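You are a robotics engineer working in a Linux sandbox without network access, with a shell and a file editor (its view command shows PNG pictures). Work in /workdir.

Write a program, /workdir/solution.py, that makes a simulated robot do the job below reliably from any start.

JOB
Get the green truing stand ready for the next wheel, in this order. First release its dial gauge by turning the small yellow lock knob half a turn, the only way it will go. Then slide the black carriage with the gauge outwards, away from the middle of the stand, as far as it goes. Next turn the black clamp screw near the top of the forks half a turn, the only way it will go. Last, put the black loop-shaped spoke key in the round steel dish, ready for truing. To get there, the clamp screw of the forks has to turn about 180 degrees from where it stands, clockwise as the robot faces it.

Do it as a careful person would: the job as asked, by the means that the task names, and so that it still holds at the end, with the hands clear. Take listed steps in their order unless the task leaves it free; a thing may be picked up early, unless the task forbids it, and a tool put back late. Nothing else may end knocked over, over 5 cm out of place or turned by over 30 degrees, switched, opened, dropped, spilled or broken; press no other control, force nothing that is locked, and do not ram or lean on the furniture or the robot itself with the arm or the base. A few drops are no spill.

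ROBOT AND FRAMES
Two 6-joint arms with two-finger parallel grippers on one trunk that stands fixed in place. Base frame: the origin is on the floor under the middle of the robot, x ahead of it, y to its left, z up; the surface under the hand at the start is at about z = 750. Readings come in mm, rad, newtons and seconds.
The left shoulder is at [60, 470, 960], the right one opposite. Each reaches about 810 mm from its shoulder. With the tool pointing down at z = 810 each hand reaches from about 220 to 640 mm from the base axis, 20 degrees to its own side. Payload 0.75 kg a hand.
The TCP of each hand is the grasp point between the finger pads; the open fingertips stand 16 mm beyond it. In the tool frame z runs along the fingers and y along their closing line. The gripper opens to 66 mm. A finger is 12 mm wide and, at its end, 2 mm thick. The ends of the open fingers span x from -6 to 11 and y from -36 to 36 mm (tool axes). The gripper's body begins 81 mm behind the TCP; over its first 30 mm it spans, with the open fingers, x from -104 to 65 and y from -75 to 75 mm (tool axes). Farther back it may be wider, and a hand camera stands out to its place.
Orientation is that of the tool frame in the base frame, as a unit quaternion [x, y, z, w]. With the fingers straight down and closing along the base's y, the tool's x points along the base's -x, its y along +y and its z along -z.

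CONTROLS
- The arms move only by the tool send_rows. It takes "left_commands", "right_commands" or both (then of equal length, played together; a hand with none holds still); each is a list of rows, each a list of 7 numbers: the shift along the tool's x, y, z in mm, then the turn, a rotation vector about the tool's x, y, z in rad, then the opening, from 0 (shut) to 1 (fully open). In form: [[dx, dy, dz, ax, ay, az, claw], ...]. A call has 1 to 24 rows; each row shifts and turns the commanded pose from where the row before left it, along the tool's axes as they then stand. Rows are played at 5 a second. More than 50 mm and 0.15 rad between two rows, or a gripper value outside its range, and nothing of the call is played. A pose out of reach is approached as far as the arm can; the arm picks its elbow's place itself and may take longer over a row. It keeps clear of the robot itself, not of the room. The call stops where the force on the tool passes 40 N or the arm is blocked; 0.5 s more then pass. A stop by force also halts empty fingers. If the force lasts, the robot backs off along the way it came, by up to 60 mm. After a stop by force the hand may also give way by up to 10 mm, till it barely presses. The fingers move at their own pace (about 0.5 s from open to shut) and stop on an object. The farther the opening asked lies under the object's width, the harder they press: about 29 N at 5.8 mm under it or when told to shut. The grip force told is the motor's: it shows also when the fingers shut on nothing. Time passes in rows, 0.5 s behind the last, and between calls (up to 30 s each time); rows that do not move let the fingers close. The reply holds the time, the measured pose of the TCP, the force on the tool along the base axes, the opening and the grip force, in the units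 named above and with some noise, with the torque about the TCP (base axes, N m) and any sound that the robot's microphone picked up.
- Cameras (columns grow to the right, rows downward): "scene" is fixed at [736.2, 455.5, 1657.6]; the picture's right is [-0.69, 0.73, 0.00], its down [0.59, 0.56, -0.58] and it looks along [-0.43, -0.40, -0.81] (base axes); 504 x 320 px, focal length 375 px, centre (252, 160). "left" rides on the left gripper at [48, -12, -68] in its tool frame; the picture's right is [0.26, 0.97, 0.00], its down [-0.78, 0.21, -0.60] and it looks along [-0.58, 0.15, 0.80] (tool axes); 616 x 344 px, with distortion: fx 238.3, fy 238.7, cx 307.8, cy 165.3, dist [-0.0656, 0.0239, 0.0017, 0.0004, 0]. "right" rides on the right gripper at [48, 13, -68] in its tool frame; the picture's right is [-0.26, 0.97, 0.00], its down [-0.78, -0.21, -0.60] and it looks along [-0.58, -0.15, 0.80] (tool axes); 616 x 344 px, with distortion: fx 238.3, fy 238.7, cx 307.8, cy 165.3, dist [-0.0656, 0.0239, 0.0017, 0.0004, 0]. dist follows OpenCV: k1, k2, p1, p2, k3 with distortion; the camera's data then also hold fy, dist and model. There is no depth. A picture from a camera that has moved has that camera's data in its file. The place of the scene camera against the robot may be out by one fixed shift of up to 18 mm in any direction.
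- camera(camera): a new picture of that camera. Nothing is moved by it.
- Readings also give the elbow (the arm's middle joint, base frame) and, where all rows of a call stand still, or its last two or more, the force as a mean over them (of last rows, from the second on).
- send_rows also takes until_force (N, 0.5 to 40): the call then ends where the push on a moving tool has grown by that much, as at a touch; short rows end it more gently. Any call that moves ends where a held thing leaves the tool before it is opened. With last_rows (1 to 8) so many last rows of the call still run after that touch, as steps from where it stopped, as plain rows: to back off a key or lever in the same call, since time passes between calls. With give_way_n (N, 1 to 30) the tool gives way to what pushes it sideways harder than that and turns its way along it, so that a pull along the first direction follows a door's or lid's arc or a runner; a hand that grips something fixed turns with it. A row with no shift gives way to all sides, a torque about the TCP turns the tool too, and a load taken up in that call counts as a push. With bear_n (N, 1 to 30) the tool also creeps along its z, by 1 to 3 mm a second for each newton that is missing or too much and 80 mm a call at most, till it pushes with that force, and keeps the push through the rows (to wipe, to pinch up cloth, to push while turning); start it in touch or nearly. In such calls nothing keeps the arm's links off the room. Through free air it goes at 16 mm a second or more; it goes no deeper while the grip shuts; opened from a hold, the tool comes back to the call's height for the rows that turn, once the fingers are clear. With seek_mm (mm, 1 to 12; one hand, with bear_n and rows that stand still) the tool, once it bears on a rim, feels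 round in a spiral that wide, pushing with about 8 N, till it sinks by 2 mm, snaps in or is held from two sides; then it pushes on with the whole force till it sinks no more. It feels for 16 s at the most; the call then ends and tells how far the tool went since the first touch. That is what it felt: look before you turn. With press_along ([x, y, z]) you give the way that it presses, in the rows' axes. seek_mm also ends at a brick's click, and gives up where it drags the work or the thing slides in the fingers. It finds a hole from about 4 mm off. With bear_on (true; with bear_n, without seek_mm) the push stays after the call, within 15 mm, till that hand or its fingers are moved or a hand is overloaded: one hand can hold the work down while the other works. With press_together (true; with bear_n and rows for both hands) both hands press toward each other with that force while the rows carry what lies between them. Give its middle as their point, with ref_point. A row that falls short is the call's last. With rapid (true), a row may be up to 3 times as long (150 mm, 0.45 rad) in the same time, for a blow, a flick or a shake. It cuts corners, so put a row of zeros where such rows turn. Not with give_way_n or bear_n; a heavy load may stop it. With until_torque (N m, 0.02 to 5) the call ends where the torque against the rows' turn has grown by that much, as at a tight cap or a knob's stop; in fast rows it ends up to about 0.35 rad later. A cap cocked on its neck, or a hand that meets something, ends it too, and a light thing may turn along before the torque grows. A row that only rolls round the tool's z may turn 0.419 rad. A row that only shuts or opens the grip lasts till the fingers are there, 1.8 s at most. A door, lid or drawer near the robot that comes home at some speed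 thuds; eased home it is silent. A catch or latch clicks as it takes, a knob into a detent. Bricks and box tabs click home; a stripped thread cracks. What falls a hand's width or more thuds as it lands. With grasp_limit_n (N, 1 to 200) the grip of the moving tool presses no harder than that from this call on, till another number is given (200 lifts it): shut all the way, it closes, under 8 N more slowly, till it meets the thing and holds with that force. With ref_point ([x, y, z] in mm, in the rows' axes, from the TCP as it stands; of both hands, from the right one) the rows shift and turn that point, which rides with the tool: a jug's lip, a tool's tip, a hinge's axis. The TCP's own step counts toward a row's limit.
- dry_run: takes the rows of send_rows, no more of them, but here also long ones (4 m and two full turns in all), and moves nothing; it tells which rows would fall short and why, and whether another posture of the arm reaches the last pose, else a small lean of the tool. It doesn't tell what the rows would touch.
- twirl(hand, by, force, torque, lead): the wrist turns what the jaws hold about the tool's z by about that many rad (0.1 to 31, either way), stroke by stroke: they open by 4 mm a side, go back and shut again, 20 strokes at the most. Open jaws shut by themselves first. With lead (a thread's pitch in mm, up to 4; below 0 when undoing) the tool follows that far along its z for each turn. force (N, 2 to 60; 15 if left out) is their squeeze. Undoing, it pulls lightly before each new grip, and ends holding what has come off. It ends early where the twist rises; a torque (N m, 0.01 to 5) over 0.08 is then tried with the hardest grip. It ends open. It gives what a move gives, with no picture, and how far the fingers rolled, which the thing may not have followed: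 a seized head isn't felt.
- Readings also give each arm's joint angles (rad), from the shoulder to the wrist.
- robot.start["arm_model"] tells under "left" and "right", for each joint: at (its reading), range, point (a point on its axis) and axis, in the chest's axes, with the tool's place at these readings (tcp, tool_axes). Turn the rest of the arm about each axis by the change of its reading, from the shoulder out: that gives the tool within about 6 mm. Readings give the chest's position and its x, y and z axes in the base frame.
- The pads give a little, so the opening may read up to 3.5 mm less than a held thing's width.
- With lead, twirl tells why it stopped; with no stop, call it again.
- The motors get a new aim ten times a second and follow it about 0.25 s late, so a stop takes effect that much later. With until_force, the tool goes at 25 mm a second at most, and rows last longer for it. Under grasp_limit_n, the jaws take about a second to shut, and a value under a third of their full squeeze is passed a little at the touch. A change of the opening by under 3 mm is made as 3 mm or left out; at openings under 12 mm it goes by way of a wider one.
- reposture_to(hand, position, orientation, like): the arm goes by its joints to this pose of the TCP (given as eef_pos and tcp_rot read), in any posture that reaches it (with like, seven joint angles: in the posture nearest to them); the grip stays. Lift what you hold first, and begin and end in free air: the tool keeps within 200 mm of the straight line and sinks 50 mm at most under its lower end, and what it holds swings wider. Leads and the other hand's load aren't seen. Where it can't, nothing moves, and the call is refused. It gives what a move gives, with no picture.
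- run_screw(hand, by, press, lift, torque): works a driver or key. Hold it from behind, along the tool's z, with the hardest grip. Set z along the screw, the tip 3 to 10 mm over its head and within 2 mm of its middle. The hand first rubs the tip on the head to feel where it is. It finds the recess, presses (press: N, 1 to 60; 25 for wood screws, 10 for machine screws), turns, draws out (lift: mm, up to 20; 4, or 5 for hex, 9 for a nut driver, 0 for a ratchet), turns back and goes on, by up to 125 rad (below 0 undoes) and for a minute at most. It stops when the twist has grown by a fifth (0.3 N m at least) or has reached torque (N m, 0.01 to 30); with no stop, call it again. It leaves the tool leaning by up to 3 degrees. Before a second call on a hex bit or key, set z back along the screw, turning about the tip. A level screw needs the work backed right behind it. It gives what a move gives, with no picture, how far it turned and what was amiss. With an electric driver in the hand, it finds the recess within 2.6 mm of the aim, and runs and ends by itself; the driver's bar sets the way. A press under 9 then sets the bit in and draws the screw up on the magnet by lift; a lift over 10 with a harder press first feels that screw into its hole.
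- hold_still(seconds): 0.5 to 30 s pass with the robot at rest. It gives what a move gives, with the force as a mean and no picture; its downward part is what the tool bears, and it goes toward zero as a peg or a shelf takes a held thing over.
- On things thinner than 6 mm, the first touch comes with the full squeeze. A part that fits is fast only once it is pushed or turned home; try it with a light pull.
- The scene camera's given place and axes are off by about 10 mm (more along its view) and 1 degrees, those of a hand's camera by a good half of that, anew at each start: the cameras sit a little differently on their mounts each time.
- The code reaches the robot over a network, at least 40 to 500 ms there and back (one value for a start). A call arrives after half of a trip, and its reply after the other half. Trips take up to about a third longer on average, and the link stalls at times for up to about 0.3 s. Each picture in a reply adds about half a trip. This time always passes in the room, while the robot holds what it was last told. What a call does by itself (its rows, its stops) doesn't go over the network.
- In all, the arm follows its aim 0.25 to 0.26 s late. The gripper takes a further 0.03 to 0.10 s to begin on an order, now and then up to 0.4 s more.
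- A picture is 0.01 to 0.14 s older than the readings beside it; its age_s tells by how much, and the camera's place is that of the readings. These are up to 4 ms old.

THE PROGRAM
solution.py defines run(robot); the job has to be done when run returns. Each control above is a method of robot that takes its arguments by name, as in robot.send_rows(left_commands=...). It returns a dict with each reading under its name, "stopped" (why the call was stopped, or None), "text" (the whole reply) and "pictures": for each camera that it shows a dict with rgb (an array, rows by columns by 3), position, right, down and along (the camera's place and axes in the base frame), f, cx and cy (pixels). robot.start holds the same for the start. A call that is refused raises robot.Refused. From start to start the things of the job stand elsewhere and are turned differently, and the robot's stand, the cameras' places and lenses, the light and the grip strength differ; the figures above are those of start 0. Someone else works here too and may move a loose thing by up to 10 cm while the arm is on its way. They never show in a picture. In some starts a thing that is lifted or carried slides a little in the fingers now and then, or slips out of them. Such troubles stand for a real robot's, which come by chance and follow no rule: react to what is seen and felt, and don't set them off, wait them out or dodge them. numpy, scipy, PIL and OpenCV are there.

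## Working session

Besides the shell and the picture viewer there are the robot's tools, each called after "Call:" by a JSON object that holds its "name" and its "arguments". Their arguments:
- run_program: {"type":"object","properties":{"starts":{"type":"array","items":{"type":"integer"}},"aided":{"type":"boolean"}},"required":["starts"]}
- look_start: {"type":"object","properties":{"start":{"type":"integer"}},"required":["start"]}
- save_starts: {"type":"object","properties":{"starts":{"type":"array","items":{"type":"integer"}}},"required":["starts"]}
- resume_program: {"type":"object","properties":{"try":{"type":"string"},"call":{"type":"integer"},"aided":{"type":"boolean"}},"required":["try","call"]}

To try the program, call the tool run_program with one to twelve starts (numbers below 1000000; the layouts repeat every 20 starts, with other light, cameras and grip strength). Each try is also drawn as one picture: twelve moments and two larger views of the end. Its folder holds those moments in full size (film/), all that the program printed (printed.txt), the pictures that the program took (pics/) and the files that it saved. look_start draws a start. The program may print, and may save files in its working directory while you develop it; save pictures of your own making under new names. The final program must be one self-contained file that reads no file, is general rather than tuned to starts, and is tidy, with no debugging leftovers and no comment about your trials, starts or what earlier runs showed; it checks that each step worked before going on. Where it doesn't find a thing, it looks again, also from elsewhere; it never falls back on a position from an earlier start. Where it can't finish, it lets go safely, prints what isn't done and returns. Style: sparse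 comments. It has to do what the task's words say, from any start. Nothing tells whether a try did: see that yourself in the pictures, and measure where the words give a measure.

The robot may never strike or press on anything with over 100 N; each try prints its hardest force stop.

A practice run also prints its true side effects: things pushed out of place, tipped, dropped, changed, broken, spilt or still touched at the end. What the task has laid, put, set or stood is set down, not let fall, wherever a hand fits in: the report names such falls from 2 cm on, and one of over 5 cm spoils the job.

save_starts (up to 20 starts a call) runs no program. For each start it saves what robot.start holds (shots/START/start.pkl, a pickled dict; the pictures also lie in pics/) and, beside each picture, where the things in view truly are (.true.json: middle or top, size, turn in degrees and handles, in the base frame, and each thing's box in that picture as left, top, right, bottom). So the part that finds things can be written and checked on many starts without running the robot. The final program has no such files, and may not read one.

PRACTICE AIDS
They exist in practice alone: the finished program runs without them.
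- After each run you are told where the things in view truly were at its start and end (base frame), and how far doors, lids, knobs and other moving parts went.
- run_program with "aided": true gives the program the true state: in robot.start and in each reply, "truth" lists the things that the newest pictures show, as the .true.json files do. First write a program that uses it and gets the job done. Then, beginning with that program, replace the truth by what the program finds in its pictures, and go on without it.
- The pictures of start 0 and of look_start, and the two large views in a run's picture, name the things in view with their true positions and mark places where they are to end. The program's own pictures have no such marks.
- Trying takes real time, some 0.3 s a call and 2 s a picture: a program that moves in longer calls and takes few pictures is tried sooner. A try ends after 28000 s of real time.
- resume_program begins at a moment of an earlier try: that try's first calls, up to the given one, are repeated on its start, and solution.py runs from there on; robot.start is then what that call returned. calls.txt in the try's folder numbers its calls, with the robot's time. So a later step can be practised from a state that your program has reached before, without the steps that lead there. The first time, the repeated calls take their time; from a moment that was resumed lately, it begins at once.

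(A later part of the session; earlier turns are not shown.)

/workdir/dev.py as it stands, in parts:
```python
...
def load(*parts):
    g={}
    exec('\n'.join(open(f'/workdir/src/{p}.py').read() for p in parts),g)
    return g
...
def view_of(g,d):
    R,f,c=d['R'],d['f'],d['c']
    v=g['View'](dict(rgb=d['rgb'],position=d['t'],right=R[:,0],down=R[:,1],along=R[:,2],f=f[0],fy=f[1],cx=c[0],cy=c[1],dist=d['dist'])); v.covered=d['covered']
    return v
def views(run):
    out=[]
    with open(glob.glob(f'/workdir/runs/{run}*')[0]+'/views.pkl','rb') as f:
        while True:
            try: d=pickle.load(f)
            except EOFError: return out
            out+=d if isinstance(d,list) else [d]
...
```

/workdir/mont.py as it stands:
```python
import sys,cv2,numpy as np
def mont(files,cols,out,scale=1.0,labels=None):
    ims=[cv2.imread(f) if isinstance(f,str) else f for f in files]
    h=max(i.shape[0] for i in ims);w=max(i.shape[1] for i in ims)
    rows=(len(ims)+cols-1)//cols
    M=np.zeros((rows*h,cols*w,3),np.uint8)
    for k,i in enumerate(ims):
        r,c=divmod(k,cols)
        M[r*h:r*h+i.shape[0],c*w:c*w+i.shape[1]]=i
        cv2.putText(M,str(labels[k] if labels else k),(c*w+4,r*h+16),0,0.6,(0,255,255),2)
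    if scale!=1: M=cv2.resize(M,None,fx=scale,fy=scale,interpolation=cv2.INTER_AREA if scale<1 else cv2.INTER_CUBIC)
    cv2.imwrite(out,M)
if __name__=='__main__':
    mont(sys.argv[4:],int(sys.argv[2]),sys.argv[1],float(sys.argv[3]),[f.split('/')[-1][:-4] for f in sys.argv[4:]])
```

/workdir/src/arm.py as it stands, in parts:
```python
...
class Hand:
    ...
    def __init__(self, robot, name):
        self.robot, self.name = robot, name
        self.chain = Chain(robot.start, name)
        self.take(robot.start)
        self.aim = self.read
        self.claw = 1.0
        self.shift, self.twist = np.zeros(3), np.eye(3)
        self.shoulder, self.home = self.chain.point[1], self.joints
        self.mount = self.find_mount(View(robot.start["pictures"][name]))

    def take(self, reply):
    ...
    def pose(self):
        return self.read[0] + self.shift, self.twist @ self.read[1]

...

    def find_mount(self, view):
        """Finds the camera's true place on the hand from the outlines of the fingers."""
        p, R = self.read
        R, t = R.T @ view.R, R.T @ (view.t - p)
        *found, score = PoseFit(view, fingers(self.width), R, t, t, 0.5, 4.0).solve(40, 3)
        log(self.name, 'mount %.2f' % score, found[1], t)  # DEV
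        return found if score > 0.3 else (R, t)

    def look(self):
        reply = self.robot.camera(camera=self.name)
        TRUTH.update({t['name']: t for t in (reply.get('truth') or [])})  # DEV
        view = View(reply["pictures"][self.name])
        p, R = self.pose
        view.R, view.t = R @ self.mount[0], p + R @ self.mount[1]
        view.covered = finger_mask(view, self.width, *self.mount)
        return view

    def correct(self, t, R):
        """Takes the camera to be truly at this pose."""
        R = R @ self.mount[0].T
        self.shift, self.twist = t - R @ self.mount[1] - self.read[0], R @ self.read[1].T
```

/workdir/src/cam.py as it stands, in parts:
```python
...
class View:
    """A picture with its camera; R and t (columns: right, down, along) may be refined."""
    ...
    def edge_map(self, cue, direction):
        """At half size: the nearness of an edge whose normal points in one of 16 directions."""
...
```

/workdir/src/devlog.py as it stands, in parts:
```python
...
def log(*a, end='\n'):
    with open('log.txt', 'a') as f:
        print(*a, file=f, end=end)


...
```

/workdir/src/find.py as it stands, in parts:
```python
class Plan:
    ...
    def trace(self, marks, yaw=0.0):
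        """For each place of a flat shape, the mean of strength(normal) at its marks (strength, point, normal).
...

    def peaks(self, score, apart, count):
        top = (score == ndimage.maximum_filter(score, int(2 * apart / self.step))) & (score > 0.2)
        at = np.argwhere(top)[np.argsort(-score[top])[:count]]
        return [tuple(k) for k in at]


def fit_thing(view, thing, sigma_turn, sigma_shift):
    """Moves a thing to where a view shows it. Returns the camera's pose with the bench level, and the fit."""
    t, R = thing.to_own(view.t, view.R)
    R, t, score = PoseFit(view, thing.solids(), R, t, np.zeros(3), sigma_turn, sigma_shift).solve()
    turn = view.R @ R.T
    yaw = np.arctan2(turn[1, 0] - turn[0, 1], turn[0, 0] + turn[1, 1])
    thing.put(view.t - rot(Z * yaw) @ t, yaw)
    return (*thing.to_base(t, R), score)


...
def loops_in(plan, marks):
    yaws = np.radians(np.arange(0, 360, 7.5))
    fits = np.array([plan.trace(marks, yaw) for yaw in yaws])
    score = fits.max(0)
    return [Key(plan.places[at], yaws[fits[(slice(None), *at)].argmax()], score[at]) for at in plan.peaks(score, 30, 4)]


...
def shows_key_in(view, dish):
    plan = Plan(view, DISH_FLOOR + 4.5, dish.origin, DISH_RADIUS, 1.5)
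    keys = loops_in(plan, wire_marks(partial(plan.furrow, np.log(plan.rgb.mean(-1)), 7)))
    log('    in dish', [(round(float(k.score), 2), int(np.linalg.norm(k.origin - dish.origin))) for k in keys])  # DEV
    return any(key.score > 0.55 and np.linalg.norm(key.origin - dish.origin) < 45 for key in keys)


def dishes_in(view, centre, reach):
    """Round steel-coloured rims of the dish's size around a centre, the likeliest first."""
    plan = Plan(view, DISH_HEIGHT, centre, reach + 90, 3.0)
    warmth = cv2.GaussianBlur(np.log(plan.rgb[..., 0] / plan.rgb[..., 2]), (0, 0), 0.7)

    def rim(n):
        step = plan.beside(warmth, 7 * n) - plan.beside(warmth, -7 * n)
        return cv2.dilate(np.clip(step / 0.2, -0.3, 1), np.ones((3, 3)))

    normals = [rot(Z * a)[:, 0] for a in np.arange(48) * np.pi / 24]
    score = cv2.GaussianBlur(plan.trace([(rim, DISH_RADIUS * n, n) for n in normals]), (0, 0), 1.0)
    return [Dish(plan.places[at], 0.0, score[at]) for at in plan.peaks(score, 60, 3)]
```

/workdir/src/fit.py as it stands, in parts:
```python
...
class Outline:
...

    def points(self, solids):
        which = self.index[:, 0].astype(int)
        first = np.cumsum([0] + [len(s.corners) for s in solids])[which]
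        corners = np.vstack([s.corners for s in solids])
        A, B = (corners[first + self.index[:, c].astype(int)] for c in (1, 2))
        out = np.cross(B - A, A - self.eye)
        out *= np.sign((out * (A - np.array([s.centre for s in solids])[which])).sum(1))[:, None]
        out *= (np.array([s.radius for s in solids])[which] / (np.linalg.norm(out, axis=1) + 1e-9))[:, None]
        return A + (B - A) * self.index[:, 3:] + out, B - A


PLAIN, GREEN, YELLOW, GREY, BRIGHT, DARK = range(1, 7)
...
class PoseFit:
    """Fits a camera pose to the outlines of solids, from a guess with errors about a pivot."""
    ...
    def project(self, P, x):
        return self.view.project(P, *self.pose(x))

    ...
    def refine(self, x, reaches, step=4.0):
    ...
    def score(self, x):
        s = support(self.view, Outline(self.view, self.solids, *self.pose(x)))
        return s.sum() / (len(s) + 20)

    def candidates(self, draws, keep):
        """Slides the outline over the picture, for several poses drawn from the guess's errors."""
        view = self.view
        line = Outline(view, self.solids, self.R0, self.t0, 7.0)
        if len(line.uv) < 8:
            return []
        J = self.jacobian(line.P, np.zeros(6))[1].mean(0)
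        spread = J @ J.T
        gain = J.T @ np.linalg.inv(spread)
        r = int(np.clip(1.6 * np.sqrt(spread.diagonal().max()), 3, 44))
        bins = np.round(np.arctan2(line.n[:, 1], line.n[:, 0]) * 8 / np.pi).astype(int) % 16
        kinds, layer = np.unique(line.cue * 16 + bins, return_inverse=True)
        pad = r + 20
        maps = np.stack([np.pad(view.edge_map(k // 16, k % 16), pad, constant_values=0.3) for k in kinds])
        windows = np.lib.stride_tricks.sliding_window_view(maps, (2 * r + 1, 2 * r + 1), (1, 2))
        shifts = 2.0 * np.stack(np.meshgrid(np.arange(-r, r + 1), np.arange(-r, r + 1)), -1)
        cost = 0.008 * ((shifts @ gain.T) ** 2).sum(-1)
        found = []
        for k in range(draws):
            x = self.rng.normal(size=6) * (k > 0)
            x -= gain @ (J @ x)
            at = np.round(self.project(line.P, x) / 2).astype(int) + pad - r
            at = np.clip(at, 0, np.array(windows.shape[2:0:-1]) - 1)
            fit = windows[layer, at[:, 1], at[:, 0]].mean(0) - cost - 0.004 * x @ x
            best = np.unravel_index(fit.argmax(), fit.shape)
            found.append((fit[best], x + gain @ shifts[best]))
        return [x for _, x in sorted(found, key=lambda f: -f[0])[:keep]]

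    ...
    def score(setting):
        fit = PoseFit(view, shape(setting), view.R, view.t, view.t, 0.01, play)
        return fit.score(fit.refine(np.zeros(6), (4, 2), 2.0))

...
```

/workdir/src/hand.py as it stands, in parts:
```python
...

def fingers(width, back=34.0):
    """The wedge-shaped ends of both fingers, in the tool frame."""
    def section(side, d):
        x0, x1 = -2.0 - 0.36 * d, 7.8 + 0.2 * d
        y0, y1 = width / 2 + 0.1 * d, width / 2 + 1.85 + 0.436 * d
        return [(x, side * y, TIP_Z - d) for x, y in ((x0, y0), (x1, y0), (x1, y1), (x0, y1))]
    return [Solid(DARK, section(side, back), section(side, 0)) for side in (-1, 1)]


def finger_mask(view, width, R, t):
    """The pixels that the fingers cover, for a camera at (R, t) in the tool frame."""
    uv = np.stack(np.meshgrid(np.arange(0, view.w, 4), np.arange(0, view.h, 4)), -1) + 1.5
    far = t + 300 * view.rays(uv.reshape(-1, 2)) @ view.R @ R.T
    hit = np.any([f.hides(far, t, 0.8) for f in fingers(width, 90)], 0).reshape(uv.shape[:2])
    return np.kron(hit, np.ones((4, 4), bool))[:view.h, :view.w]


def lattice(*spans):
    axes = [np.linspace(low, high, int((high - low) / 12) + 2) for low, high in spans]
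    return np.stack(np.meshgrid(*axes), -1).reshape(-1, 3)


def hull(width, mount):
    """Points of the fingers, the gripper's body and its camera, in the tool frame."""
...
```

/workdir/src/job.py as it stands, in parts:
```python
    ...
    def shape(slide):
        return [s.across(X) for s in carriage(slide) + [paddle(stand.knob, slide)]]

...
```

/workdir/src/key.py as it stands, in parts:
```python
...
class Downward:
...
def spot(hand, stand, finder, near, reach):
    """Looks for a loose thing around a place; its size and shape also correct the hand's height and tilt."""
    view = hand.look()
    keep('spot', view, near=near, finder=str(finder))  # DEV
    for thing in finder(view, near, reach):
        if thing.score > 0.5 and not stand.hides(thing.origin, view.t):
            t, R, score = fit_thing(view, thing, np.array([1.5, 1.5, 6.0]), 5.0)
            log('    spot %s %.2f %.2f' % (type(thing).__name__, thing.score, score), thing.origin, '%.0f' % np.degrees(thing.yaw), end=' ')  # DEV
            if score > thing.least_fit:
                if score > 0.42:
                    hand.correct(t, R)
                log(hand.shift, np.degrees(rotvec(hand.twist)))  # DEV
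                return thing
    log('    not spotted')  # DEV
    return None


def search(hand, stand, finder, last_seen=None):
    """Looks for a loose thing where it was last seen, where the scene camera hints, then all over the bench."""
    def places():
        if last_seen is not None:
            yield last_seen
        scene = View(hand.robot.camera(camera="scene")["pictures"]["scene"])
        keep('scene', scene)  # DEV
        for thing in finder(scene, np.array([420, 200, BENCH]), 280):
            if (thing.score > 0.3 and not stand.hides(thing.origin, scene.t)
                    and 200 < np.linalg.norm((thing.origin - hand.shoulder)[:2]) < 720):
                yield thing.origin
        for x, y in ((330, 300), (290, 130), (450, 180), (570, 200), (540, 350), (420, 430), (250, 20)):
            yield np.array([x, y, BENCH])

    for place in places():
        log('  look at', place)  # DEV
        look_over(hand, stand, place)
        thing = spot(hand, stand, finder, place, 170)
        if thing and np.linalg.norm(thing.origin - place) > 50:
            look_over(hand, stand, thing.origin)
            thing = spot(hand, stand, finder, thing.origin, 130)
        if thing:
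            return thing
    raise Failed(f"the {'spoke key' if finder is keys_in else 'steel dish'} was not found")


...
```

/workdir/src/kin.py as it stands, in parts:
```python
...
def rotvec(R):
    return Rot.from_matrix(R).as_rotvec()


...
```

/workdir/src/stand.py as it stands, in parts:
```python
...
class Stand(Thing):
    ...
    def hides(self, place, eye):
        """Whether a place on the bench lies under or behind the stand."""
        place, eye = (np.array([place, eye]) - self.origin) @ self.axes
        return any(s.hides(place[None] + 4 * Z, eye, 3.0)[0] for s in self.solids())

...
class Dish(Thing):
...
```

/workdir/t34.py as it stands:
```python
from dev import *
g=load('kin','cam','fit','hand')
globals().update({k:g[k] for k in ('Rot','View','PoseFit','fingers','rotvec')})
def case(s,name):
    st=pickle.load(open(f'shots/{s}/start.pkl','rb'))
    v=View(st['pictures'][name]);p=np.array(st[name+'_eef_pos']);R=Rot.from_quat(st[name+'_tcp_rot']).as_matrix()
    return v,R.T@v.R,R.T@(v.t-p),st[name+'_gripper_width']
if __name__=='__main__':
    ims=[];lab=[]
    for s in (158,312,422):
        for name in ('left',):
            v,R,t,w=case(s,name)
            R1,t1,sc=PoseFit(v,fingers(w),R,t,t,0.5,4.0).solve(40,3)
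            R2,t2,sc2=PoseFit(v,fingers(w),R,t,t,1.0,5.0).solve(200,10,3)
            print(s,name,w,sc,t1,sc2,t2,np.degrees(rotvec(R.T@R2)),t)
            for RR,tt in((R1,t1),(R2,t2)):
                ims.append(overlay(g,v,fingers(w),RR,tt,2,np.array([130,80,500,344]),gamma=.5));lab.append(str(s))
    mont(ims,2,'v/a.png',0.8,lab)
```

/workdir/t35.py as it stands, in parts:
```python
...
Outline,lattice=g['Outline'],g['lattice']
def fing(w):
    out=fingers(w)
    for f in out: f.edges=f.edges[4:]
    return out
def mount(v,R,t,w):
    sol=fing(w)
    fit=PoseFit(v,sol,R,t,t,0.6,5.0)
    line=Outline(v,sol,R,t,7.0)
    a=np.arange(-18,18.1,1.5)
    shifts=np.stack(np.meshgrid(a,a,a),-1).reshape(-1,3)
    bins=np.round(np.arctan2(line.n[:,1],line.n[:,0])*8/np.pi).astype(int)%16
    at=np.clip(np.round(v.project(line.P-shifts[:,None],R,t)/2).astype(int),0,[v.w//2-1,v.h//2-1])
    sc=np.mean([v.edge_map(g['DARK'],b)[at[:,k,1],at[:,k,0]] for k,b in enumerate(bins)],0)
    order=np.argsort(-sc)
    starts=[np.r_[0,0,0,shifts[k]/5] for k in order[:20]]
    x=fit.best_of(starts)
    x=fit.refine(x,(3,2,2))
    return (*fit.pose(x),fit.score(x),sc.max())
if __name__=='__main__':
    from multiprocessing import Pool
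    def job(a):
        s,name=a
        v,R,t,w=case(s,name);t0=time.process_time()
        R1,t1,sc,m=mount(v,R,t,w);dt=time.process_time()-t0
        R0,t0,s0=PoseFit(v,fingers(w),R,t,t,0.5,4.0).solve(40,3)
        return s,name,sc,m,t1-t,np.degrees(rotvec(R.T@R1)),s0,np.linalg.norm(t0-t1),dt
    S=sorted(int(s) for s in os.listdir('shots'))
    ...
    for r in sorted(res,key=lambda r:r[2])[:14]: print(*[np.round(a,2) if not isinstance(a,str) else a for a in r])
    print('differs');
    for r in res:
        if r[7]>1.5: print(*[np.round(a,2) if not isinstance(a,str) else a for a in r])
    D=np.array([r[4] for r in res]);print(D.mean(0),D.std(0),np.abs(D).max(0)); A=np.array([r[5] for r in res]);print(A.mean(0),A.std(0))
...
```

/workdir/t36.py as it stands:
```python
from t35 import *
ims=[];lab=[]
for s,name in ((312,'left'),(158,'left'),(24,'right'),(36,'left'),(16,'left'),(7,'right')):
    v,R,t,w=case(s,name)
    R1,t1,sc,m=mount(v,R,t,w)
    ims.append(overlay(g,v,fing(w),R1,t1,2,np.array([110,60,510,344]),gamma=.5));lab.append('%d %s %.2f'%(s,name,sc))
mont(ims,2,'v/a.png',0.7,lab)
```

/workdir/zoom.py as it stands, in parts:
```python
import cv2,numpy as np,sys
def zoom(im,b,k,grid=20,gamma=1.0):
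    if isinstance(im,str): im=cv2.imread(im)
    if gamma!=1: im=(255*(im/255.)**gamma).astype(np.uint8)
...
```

View /workdir/v/a.png

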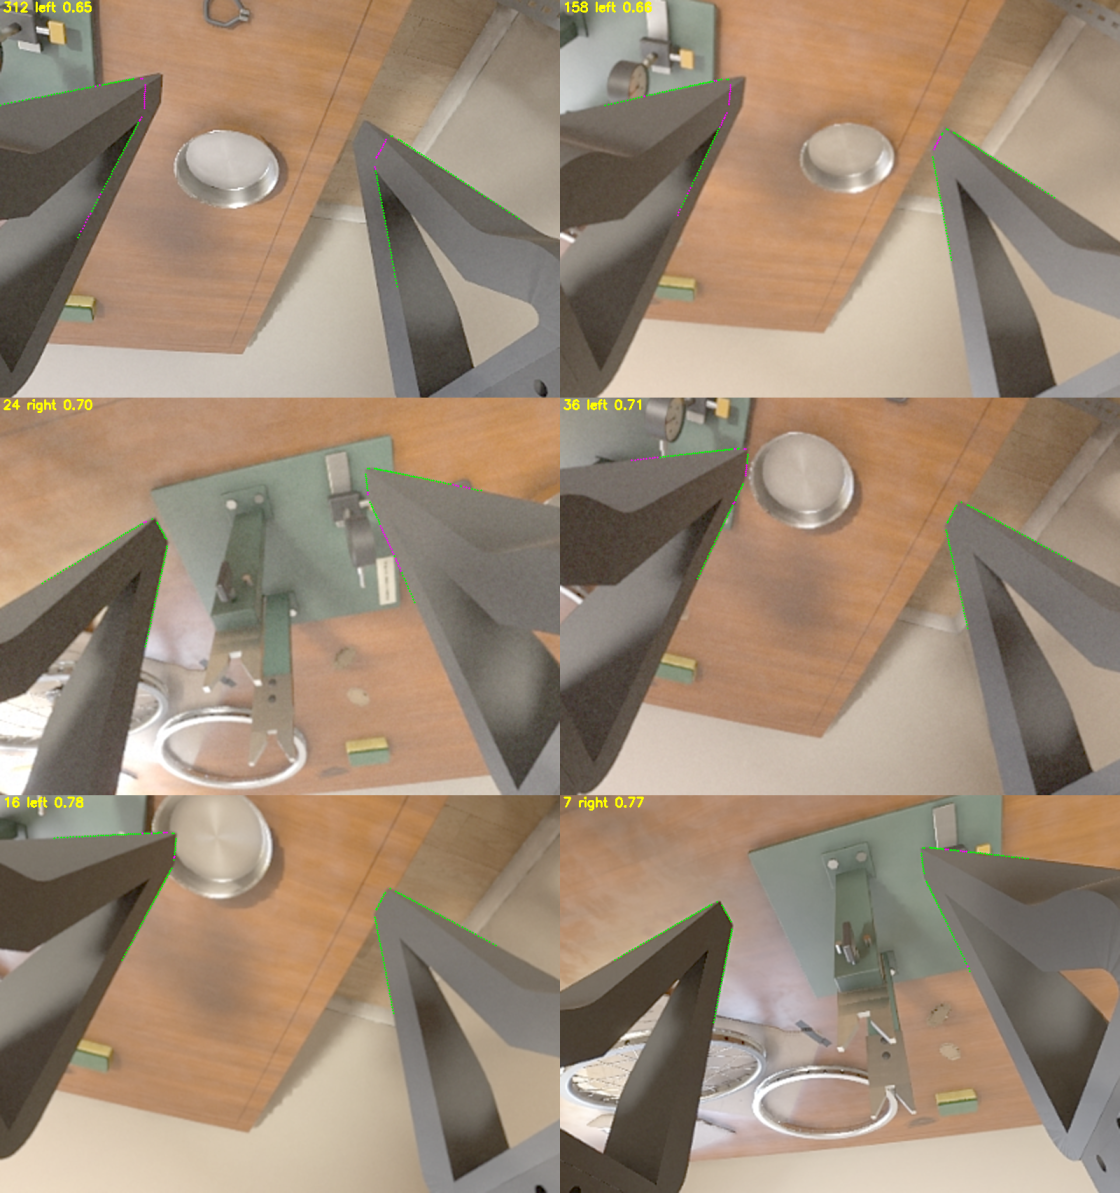

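```bash
cd /workdir && cat > t37.py <<'E'
from t35 import *
for s,name in ((312,'left'),(158,'left')):
    v,R,t,w=case(s,name)
    sol=fing(w)
    fit=PoseFit(v,sol,R,t,t,0.6,5.0)
    line=Outline(v,sol,R,t,7.0)
    a=np.arange(-27,27.1,1.5)
    shifts=np.stack(np.meshgrid(a,a,a),-1).reshape(-1,3)
    bins=np.round(np.arctan2(line.n[:,1],line.n[:,0])*8/np.pi).astype(int)%16
    at=np.clip(np.round(v.project(line.P-shifts[:,None],R,t)/2).astype(int),0,[v.w//2-1,v.h//2-1])
    sc=np.mean([v.edge_map(g['DARK'],b)[at[:,k,1],at[:,k,0]] for k,b in enumerate(bins)],0)
    for k in np.argsort(-sc)[:12]:
        x=fit.refine(np.r_[0,0,0,shifts[k]/5],(4,3,2),7.0)
        print(s,shifts[k],sc[k].round(2),x*fit.sigma*[57,57,57,1,1,1],round(fit.score(x),2),round(x@x,1))
E
python t37.py
```

```text
312 [ 12.    3.  -13.5] 0.98 [ 0.29  0.02 -0.54  7.13  0.72 -1.73] 0.53 3.2
312 [ 12.   3. -12.] 0.97 [ 0.29  0.02 -0.54  7.13  0.72 -1.72] 0.53 3.2
312 [ 13.5   3.  -16.5] 0.96 [ 0.25  0.02 -0.5   7.42  0.85 -2.35] 0.5 3.3
312 [ 12.   3. -15.] 0.96 [ 0.29  0.02 -0.54  7.19  0.75 -1.85] 0.53 3.3
312 [ 13.5   3.  -15. ] 0.95 [ 0.28  0.02 -0.53  7.21  0.76 -1.89] 0.52 3.3
312 [ 13.5   3.  -18. ] 0.94 [ 0.29  0.03 -0.55  7.12  0.72 -1.72] 0.53 3.2
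312 [ 12.    3.  -10.5] 0.94 [ 0.29  0.03 -0.54  7.13  0.72 -1.74] 0.53 3.2
312 [ 10.5   3.  -10.5] 0.92 [ 0.27  0.02 -0.52  7.03  0.68 -1.53] 0.53 3.0
312 [10.5  3.  -9. ] 0.92 [ 0.27  0.02 -0.52  7.01  0.66 -1.49] 0.53 3.0
312 [ 13.5   3.  -13.5] 0.92 [ 0.28  0.02 -0.53  7.21  0.77 -1.9 ] 0.52 3.3
312 [ 12.    4.5 -12. ] 0.91 [ 0.29  0.03 -0.54  7.13  0.72 -1.75] 0.53 3.2
312 [ 12.    4.5 -13.5] 0.91 [ 0.28  0.02 -0.53  7.22  0.77 -1.92] 0.52 3.3
158 [ 10.5  -4.5 -10.5] 0.98 [-0.06  0.04  0.18  8.59 -2.96 -5.37] 0.65 4.6
158 [ 10.5  -6.  -12. ] 0.97 [  0.39   0.08  -0.58  10.53  -5.66 -11.75] 0.77 12.6
158 [ 12.  -6. -15.] 0.97 [-0.06  0.06  0.18  8.55 -2.93 -5.32] 0.65 4.5
158 [ 10.5  -6.  -10.5] 0.96 [  0.39   0.07  -0.58  10.53  -5.66 -11.75] 0.77 12.6
158 [ 10.5  -4.5 -12. ] 0.96 [-0.05  0.04  0.17  8.57 -2.95 -5.32] 0.65 4.5
158 [ 12.   -6.  -13.5] 0.95 [  0.39   0.08  -0.58  10.52  -5.66 -11.73] 0.77 12.6
158 [10.5 -4.5 -9. ] 0.95 [-0.06  0.04  0.17  8.58 -2.96 -5.35] 0.65 4.5
158 [ 9.  -4.5 -7.5] 0.95 [-0.06  0.06  0.19  8.55 -2.93 -5.29] 0.65 4.5
158 [ 12.   -6.  -16.5] 0.95 [-0.06  0.07  0.19  8.54 -2.93 -5.33] 0.66 4.5
158 [ 10.5  -6.  -13.5] 0.93 [  0.39   0.08  -0.58  10.53  -5.66 -11.73] 0.77 12.6
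158 [ 9.  -4.5 -6. ] 0.93 [-0.06  0.03  0.18  8.59 -2.96 -5.37] 0.65 4.6
158 [ 9.  -4.5 -9. ] 0.93 [-0.06  0.03  0.18  8.6  -2.95 -5.37] 0.66 4.6
```

```bash
cd /workdir && python - <<'E'
s=open('t35.py').read()
a=s.index("    order=np.argsort");b=s.index("if __name__")
s=s[:a]+'''    res=[]
    for k in np.argsort(-sc)[:8]:
        fit=PoseFit(v,sol,R,t+shifts[k],t+shifts[k],0.6,5.0)
        x=fit.refine(np.zeros(6),(3,2,2),2.0)
        res.append((*fit.pose(x),fit.score(x),sc.max()))
    global spread
    spread=np.array([r[1] for r in res]).std(0)
    return max(res,key=lambda r:r[2])
'''+s[b:]
s=s.replace("np.arange(-18,18.1,1.5)","np.arange(-21,21.1,1.5)").replace("np.linalg.norm(t0-t1),dt","np.linalg.norm(t0-t1),dt,spread")
s=s.replace("    print('differs');\n    for r in res:\n        if r[7]>1.5:","    print('spread');\n    for r in res:\n        if r[9].max()>.5:")
open('t35.py','w').write(s)
E
OMP_NUM_THREADS=1 python t35.py; python t36.py
```

```text
24 right 0.7 0.91 [ 5.06  6.96 -6.65] [-0.22  0.09 -0.48] 0.51 0.22 0.27 [0.01 0.02 0.02]
1 right 0.72 0.91 [ 1.79 -0.28  2.72] [-0.12 -0.09 -0.  ] 0.5 0.27 0.37 [0.81 1.17 3.3 ]
26 right 0.72 0.9 [-8.96  3.42 -1.19] [0.01 0.11 0.23] 0.51 0.11 0.28 [0.43 0.93 1.77]
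20 right 0.72 0.87 [-2.74  0.94 -4.44] [ 0.27 -0.08  0.45] 0.51 0.31 0.23 [0.76 1.02 3.03]
36 left 0.72 0.92 [ 0.91 -6.37 -9.73] [0.1  0.29 0.06] 0.41 6.34 0.24 [0.15 0.38 0.61]
312 right 0.73 0.91 [ 6.58  2.78 -6.87] [-0.05  0.12  0.24] 0.4 5.12 0.27 [0.26 0.52 1.05]
158 right 0.73 0.89 [ 0.47 -0.81  3.47] [ 0.   -0.16  0.22] 0.53 0.22 0.29 [0.86 1.26 3.29]
15 right 0.73 0.89 [ 1.57 -4.97  0.43] [ 0.13 -0.26  0.36] 0.54 0.03 0.27 [0.32 0.49 1.09]
27 right 0.74 0.9 [ 2.38  3.27 -0.24] [-0.06 -0.13  0.32] 0.53 0.27 0.25 [0.52 0.57 2.04]
14 right 0.74 0.91 [ 4.26  2.5  -4.95] [ 0.1  -0.18  0.45] 0.51 7.77 0.23 [0.42 0.35 0.79]
29 right 0.74 0.91 [ 7.97 -0.93 -3.76] [ 0.24 -0.31  0.62] 0.55 0.35 0.26 [0.01 0.01 0.03]
27 left 0.74 0.93 [ 2.3   1.86 -9.26] [0.1  0.11 0.48] 0.52 0.32 0.23 [0.05 0.04 0.09]
2 right 0.74 0.86 [ 3.17  0.25 -5.14] [ 0.4  -0.11 -0.22] 0.53 0.35 0.29 [0.98 1.25 3.77]
23 right 0.74 0.9 [-8.11 -6.91 -1.21] [ 0.12  0.43 -0.6 ] 0.54 0.63 0.23 [1.25 2.03 4.7 ]
spread
0 left 0.83 0.97 [-1.23 -0.09  8.46] [-0.26  0.12 -0.26] 0.62 0.48 0.37 [0.93 0.49 2.67]
1 right 0.72 0.91 [ 1.79 -0.28  2.72] [-0.12 -0.09 -0.  ] 0.5 0.27 0.37 [0.81 1.17 3.3 ]
2 left 0.81 0.92 [-5.16  9.24  7.06] [-0.18 -0.02 -0.48] 0.57 0.29 0.24 [0.28 0.47 1.08]
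2 right 0.74 0.86 [ 3.17  0.25 -5.14] [ 0.4  -0.11 -0.22] 0.53 0.35 0.29 [0.98 1.25 3.77]
3 right 0.81 0.96 [-5.05 -5.3  -5.19] [ 0.19 -0.3   0.65] 0.57 0.25 0.24 [0.57 0.46 1.74]
4 left 0.82 0.98 [ 1.19  1.14 -1.78] [0.15 0.3  0.42] 0.6 0.28 0.27 [0.39 0.28 1.13]
4 right 0.83 0.97 [ 1.59 -3.97 -1.  ] [ 0.12 -0.09  0.37] 0.6 0.13 0.38 [0.48 0.4  1.36]
5 left 0.81 0.96 [0.21 1.8  3.67] [-0.18  0.33 -0.64] 0.57 0.35 0.24 [0.69 0.67 2.03]
5 right 0.76 0.9 [-0.17  1.52 -6.89] [-0.07  0.15  0.04] 0.48 8.11 0.27 [0.85 1.32 3.74]
6 right 0.8 0.94 [2.03 0.24 2.05] [ 0.11  0.06 -0.12] 0.57 0.08 0.25 [0.23 0.44 0.9 ]
7 left 0.82 0.97 [-1.16  0.24  1.33] [-0.14  0.2   0.11] 0.59 0.21 0.28 [0.26 0.36 1.16]
7 right 0.78 0.93 [  1.23   4.51 -13.69] [0.02 0.02 0.75] 0.5 7.97 0.38 [0.29 0.49 1.14]
9 left 0.85 0.93 [-6.66 -2.36 13.94] [-0.11  0.03  0.06] 0.34 9.22 0.38 [0.21 0.59 0.9 ]
10 right 0.79 0.96 [ 0.12 -2.1   0.45] [-0.13 -0.13 -0.17] 0.56 0.09 0.38 [0.25 0.4  0.99]
11 left 0.82 0.96 [-5.95 -2.04  1.34] [-0.29  0.08  0.05] 0.58 0.24 0.23 [0.26 0.45 1.15]
12 left 0.84 0.98 [-7.25 -3.08  5.53] [-0.08  0.16 -0.19] 0.59 0.3 0.26 [0.52 0.45 1.7 ]
13 left 0.81 0.97 [-11.18   0.61  -1.48] [0.11 0.34 0.16] 0.56 0.39 0.23 [0.24 0.33 1.13]
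13 right 0.75 0.89 [ 5.01  0.85 -4.44] [ 0.06 -0.04  0.61] 0.53 0.19 0.27 [0.87 1.48 2.88]
14 right 0.74 0.91 [ 4.26  2.5  -4.95] [ 0.1  -0.18  0.45] 0.51 7.77 0.23 [0.42 0.35 0.79]
15 right 0.73 0.89 [ 1.57 -4.97  0.43] [ 0.13 -0.26  0.36] 0.54 0.03 0.27 [0.32 0.49 1.09]
16 left 0.78 0.97 [ -1.82  -1.31 -12.94] [-0.06  0.14 -0.38] 0.53 8.92 0.24 [0.3  0.52 1.19]
16 right 0.77 0.94 [ 3.03 -3.05  0.7 ] [-0.35 -0.16 -0.14] 0.55 0.26 0.26 [0.17 0.27 0.8 ]
17 left 0.8 0.97 [ -0.73  -4.46 -10.03] [0.31 0.15 0.08] 0.56 0.47 0.24 [0.3  0.4  0.98]
18 right 0.77 0.94 [  3.89   9.34 -11.61] [-0.04 -0.1   0.3 ] 0.5 7.34 0.25 [0.67 1.57 2.77]
20 left 0.75 0.92 [-3.37  3.7  -9.17] [ 0.2   0.05 -0.37] 0.53 0.39 0.29 [0.66 0.51 1.86]
20 right 0.72 0.87 [-2.74  0.94 -4.44] [ 0.27 -0.08  0.45] 0.51 0.31 0.23 [0.76 1.02 3.03]
21 left 0.81 0.97 [-5.88  2.18  7.37] [-0.13  0.45  0.09] 0.56 0.46 0.28 [0.49 0.51 1.41]
21 right 0.76 0.88 [-0.47 -3.77 -2.6 ] [ 0.28 -0.12 -0.03] 0.55 0.3 0.29 [0.83 0.95 3.33]
22 right 0.82 0.97 [-2.85 -6.8  -2.36] [-0.15  0.03  0.3 ] 0.58 0.29 0.28 [0.43 0.39 1.4 ]
23 right 0.74 0.9 [-8.11 -6.91 -1.21] [ 0.12  0.43 -0.6 ] 0.54 0.63 0.23 [1.25 2.03 4.7 ]
24 left 0.81 0.98 [-1.16  0.59 -8.44] [ 0.05  0.25 -0.07] 0.59 0.22 0.25 [0.25 0.36 0.99]
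25 left 0.79 0.93 [-1.48 -2.56  3.61] [ 0.36  0.3  -0.21] 0.55 0.35 0.27 [0.44 0.43 1.19]
26 right 0.72 0.9 [-8.96  3.42 -1.19] [0.01 0.11 0.23] 0.51 0.11 0.28 [0.43 0.93 1.77]
27 right 0.74 0.9 [ 2.38  3.27 -0.24] [-0.06 -0.13  0.32] 0.53 0.27 0.25 [0.52 0.57 2.04]
28 left 0.83 0.97 [1.63 4.72 4.68] [ 0.08 -0.12  0.5 ] 0.59 0.23 0.27 [0.25 0.26 0.65]
28 right 0.79 0.99 [  0.14   2.35 -11.75] [-0.18 -0.3   0.63] 0.52 8.79 0.25 [0.68 1.28 2.49]
29 left 0.78 0.94 [ 9.86 -5.87 -3.04] [ 0.43 -0.02  0.15] 0.57 0.27 0.28 [0.61 1.16 2.46]
30 left 0.8 0.95 [-3.38  1.35  2.66] [ 0.44  0.4  -0.19] 0.55 0.51 0.25 [0.15 0.34 0.55]
30 right 0.75 0.88 [-6.46  0.65  8.82] [ 0.15 -0.16 -0.07] 0.46 3.69 0.27 [0.18 0.34 0.66]
31 left 0.82 0.96 [-4.09 -1.98  1.4 ] [ 0.14 -0.05  0.09] 0.6 0.11 0.26 [0.36 0.76 1.41]
34 left 0.81 0.92 [ 0.36 -3.44  7.2 ] [-0.03 -0.01  0.45] 0.58 0.2 0.25 [0.18 0.45 0.78]
36 left 0.72 0.92 [ 0.91 -6.37 -9.73] [0.1  0.29 0.06] 0.41 6.34 0.24 [0.15 0.38 0.61]
39 left 0.81 0.97 [-4.69  7.01  4.27] [-0.37  0.33 -0.26] 0.56 0.22 0.23 [0.42 0.44 1.23]
105 left 0.76 0.94 [ 4.13 -0.13 -8.99] [ 0.08  0.31 -0.34] 0.54 0.28 0.29 [0.43 0.79 1.47]
115 right 0.77 0.89 [-3.99 -3.82  1.15] [-0.17  0.12 -0.09] 0.56 0.18 0.31 [0.17 0.3  0.65]
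158 left 0.8 0.98 [ 10.58  -5.98 -12.15] [ 0.18  0.19 -0.78] 0.37 11.64 0.26 [0.29 0.58 1.14]
158 right 0.73 0.89 [ 0.47 -0.81  3.47] [ 0.   -0.16  0.22] 0.53 0.22 0.29 [0.86 1.26 3.29]
211 left 0.81 0.94 [-6.69  1.88  1.76] [-0.12  0.11 -0.02] 0.58 0.09 0.26 [0.27 0.2  0.87]
211 right 0.74 0.89 [-0.09 -3.96 -2.14] [-0.14 -0.26  0.64] 0.52 0.17 0.23 [1.11 1.88 3.73]
312 right 0.73 0.91 [ 6.58  2.78 -6.87] [-0.05  0.12  0.24] 0.4 5.12 0.27 [0.26 0.52 1.05]
422 left 0.8 0.96 [-9.31  2.96  8.19] [ 0.2   0.01 -0.18] 0.43 4.71 0.25 [0.47 0.59 1.53]
422 right 0.75 0.88 [ 3.32  3.94 -8.24] [-0.17 -0.11  0.22] 0.5 8.09 0.25 [1.49 1.24 3.77]
[-0.19 -0.4  -1.87] [4.27 3.72 6.01] [12.14 11.13 13.99]
[0.01 0.04 0.1 ] [0.22 0.2  0.35]
[0.7  0.74 0.8  0.83]
```

View /workdir/v/a.png

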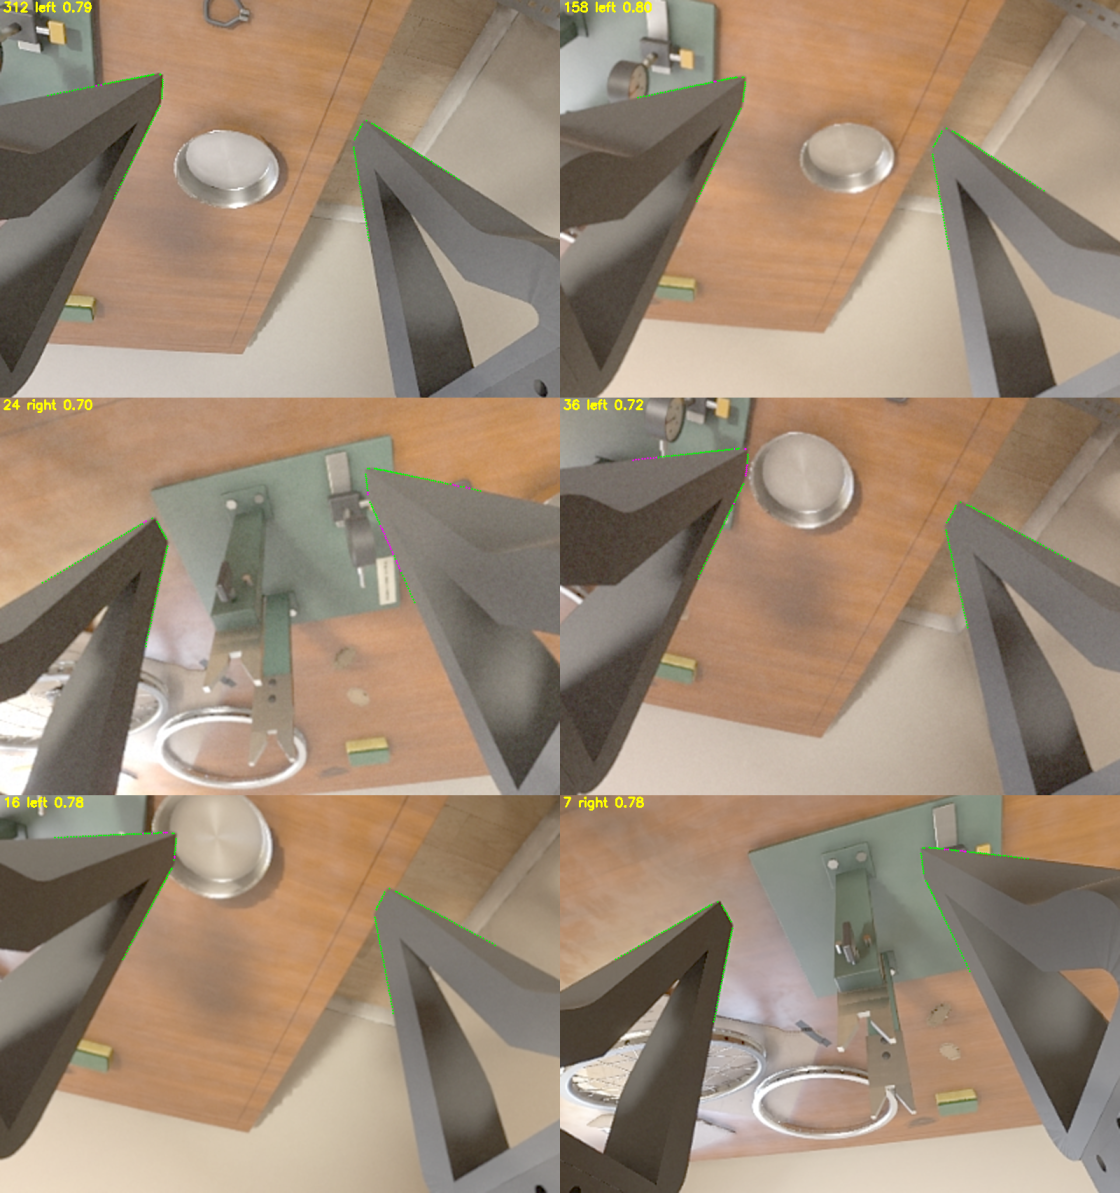

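```bash
cd /workdir && python - <<'E'
s=open('src/arm.py').read()
a=s.index("    def find_mount");b=s.index("    def look(self)")
s=s[:a]+s[b:]
s=s.replace('''        self.mount = self.find_mount(View(robot.start["pictures"][name]))
''','''        view, (p, R) = View(robot.start["pictures"][name]), self.read
        self.mount = find_mount(view, self.width, R.T @ view.R, R.T @ (view.t - p))
''')
open('src/arm.py','w').write(s)
s=open('src/hand.py').read()
s=s.replace('''def finger_mask(''','''def find_mount(view, width, R, t):
    """The camera's true pose in the tool frame, from the fingers' outlines and its given pose (R, t)."""
    solids = fingers(width)
    for finger in solids:
        finger.edges = finger.edges[4:]
    line = Outline(view, solids, R, t, 7.0)
    shifts = lattice(*[(-21, 21)] * 3, step=1.5)
    at = np.round(view.project(line.P - shifts[:, None], R, t) / 2).astype(int)
    at = np.clip(at, 0, [view.w // 2 - 1, view.h // 2 - 1])
    match = sum(view.edge_map(DARK, way)[at[:, k, 1], at[:, k, 0]] for k, way in enumerate(line.directions()))
    found = []
    for place in t + shifts[np.argsort(-match)[:16]]:
        fit = PoseFit(view, solids, R, place, place, 0.6, 5.0)
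        x = fit.refine(np.zeros(6), (3, 2, 2), 2.0)
        found.append((fit.score(x), fit.pose(x)))
    log('mount %.2f' % max(found, key=lambda f: f[0])[0], max(found, key=lambda f: f[0])[1][1] - t)  # DEV
    return max(found, key=lambda f: f[0])[1]


def finger_mask(''')
s=s.replace('''def lattice(*spans):
    axes = [np.linspace(low, high, int((high - low) / 12) + 2) for low, high in spans]
    return np.stack(np.meshgrid(*axes), -1).reshape(-1, 3)


''','')
s=s.replace('''def fingers(''','''def lattice(*spans, step=12.0):
    axes = [np.linspace(low, high, int((high - low) / step) + 2) for low, high in spans]
    return np.stack(np.meshgrid(*axes), -1).reshape(-1, 3)


def fingers(''')
open('src/hand.py','w').write(s)
s=open('src/fit.py').read()
s=s.replace('''    def points(self, solids):''','''    def directions(self):
        return np.round(np.arctan2(self.n[:, 1], self.n[:, 0]) * 8 / np.pi).astype(int) % 16

    def points(self, solids):''')
s=s.replace('''        bins = np.round(np.arctan2(line.n[:, 1], line.n[:, 0]) * 8 / np.pi).astype(int) % 16
        kinds, layer = np.unique(line.cue * 16 + bins, return_inverse=True)''','''        kinds, layer = np.unique(line.cue * 16 + line.directions(), return_inverse=True)''')
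open('src/fit.py','w').write(s)
E
cat > t38.py <<'E'
from t35 import *
g['log']=lambda *a,**k:None
from multiprocessing import Pool
def job(a):
    s,name=a
    v,R,t,w=case(s,name)
    R1,t1,sc,m=mount(v,R,t,w); R2,t2=g['find_mount'](v,w,R,t)
    return s,name,np.linalg.norm(t1-t2),t2
S=sorted(int(s) for s in os.listdir('shots'))
res=Pool(2).map(job,[(s,n) for s in S for n in('left','right')])
print(sorted(res,key=lambda r:-r[2])[:4])
pickle.dump({(r[0],r[1]):r[3] for r in res},open('mounts.pkl','wb'))
E
OMP_NUM_THREADS=1 python t38.py; cat build.sh
```

```text
[(19, 'left', np.float64(0.07866475621568017), array([ 47.14, -13.14, -68.58])), (1, 'right', np.float64(0.06694706852015524), array([ 49.26,  13.63, -64.81])), (27, 'left', np.float64(0.06538735924901237), array([ 50.21,  -9.28, -76.79])), (26, 'right', np.float64(0.06171788497070325), array([ 37.72,  15.15, -68.62]))]
#!/bin/bash
# ./build.sh [FIRST]  -> development build with logging
cd /workdir/src; for p in kin cam fit hand stand find arm devlog job key main; do cat $p.py; echo; echo; done | sed "s/^FIRST = 0/FIRST = ${1:-0}/; s/^LAST = 4/LAST = ${2:-4}/" > ../solution.py
```

```bash
cd /workdir && cat > t39.py <<'E'
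from dev import *
g=load('kin','cam','fit','hand','stand','find')
g['log']=lambda *a,**k:None
Key=g['Key']
def loops_in(plan,marks):
    yaws=np.radians(np.arange(0,360,7.5))
    fits=np.array([plan.trace(marks,yaw) for yaw in yaws])
    out=[]
    top=(fits==g['ndimage'].maximum_filter(fits,(5,int(20/plan.step),int(20/plan.step)),mode=('wrap','nearest','nearest')))&(fits>0.2)
    at=np.argwhere(top)[np.argsort(-fits[top])[:8]]
    return [Key(plan.places[i,j],yaws[k],fits[k,i,j]) for k,i,j in at]
g['loops_in']=loops_in
def job(a):
    run,i,d=a
    v=view_of(g,d);tr=d['truth'].get('spoke key')
    if tr is None: return
    c=np.array(tr['centre'])
    if np.linalg.norm(c[:2]-d['near'][:2])>60: return
    reach=40 if d['t'][2]<920 else 170
    ks=[k for k in g['keys_in'](v,d['near'],reach) if k.score>.5]
    rows=[]
    for k in ks:
        t,R,sc=g['fit_thing'](v,k,np.array([1.5,1.5,6.]),5.)
        rows.append((round(float(k.score),2),round(float(sc),2),int((np.degrees(k.yaw)-tr['yaw']+180)%360-180),int(np.linalg.norm((k.origin-c)[:2]))))
    return run,i,int(d['t'][2]-750),rows
if __name__=='__main__':
    from multiprocessing import Pool
    A=[]
    for r in sorted(glob.glob('runs/01[4-7]*')):
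        run=os.path.basename(r)
        if not os.path.exists(r+'/views.pkl'): continue
        V=[(run,i,d) for i,d in enumerate(views(run)) if d['tag']=='spot' and 'keys_in' in d['finder']]
        A+=V[:9]
    res=[r for r in Pool(2).map(job,A) if r]
    pickle.dump(res,open('t39.pkl','wb'))
    print(len(res))
    for r in res:
        rows=r[3]
        if not rows: print('none',r);continue
        good=lambda x:abs(x[2])<20 and x[3]<25
        b=max(rows,key=lambda x:x[0]+x[1])
        m=max([x[0]+x[1] for x in rows if good(x)],default=0)-max([x[0]+x[1] for x in rows if not good(x)],default=0)
        if m<0.12: print(r[:3],'%.2f'%m,rows[:5])
E
OMP_NUM_THREADS=1 python t39.py
```

```text
76
('015_start13', 9, 221) -0.52 [(0.52, 0.0, -87, 18)]
('015_start13', 10, 225) -0.51 [(0.5, 0.01, -87, 18), (0.5, 0.01, 160, 11)]
('015_start13', 12, 244) -0.57 [(0.55, 0.02, 24, 9), (0.52, 0.02, -94, 15)]
('015_start7', 9, 226) 0.12 [(0.63, 0.3, -9, 7), (0.53, 0.28, 108, 12), (0.53, 0.23, -123, 7)]
('015_start9', 10, 229) 0.08 [(0.61, 0.27, -2, 4), (0.59, 0.21, -113, 10), (0.54, 0.18, 140, 8), (0.5, 0.18, 111, 6)]
```

```bash
cd /workdir && python - <<'E'
s=open('src/find.py').read()
old=s[s.index("    def peaks(self"):s.index("def fit_thing")]
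s=s.replace(old,'''    def peaks(self, scores, apart, count):
        """The best local maxima (turn, row, column) in a stack of maps, one for each turn of a shape."""
        size = (5, *[int(2 * apart / self.step)] * 2)
        top = (scores == ndimage.maximum_filter(scores, size, mode="wrap")) & (scores > 0.2)
        return np.argwhere(top)[np.argsort(-scores[top])[:count]]


''')
s=s.replace('''    score = fits.max(0)
    return [Key(plan.places[at], yaws[fits[(slice(None), *at)].argmax()], score[at]) for at in plan.peaks(score, 30, 4)]''','''    return [Key(plan.places[i, j], yaws[k], fits[k, i, j]) for k, i, j in plan.peaks(fits, 12, 16)]''')
s=s.replace('''    return [Dish(plan.places[at], 0.0, score[at]) for at in plan.peaks(score, 60, 3)]''','''    return [Dish(plan.places[i, j], 0.0, score[i, j]) for _, i, j in plan.peaks(score[None], 60, 3)]''')
s=s.replace("for k in keys])  # DEV","for k in keys[:2]])  # DEV")
open('src/find.py','w').write(s)
s=open('src/key.py').read()
old=s[s.index("    for thing in finder(view, near, reach):"):s.index("def search(")]
s=s.replace(old,'''    found = []
    for thing in finder(view, near, reach)[:5]:
        if thing.score > 0.5 and not stand.hides(thing.origin, view.t):
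            *pose, fit = fit_thing(view, thing, np.array([1.5, 1.5, 6.0]), 5.0)
            if fit > thing.least_fit:
                found.append((fit, thing, pose))
    if not found:
        log('    not spotted')  # DEV
        return None
    fit, thing, pose = max(found, key=lambda f: f[0] + f[1].score)
    if fit > 0.42:
        hand.correct(*pose)
    log('    spot %s %.2f %.2f' % (type(thing).__name__, thing.score, fit), thing.origin, '%.0f' % np.degrees(thing.yaw), hand.shift, np.degrees(rotvec(hand.twist)))  # DEV
    return thing


''')
s=s.replace('''    for place in places():
        log('  look at', place)  # DEV
''','''    tried = []
    for place in places():
        if any(np.linalg.norm(place - other) < 25 for other in tried):
            continue
        tried.append(place)
        log('  look at', place)  # DEV
''')
open('src/key.py','w').write(s)
E
cat t13.py | head -40
```

```text
from dev import *
import time
g=load('kin','cam','fit','hand','stand','find')
for s in range(int(sys.argv[1]),int(sys.argv[2])):
    d=pickle.load(open(f'shots/{s}/start.pkl','rb'))
    th={t['name']:t for t in json.load(open(f'shots/{s}/pics/000_scene.true.json'))['things']}
    O=np.array(th['truing stand']['centre'])[:2];K=th['spoke key'];D=th['steel parts dish']
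    v=g['View'](d['pictures']['scene']);t0=time.time()
    f=[g['stand_in'](g['View'](d['pictures'][c])) for c in('scene','right')]
    out=['-' if r is None else '%d,%d'%tuple(r.origin[:2]-O) for r in f]
    ks=g['keys_in'](v,(420,200),300);ds=g['dishes_in'](v,(420,200),300)
    k=ks[0];dy=(np.degrees(g['rotvec'](k.axes)[2])-K['yaw']+180)%360-180
    print(s,*out,'| key %.2f %.2f'%(k.score,ks[1].score),(k.origin-K['centre'])[:2].astype(int),'%d'%dy,'| dish %.2f %.2f'%(ds[0].score,ds[1].score),(ds[0].origin-D['centre'])[:2].astype(int),'%.1fs'%(time.time()-t0))
```

```bash
cd /workdir && ./build.sh 3 && python -c "import ast;ast.parse(open('solution.py').read())"
```

```text
(no output)
```

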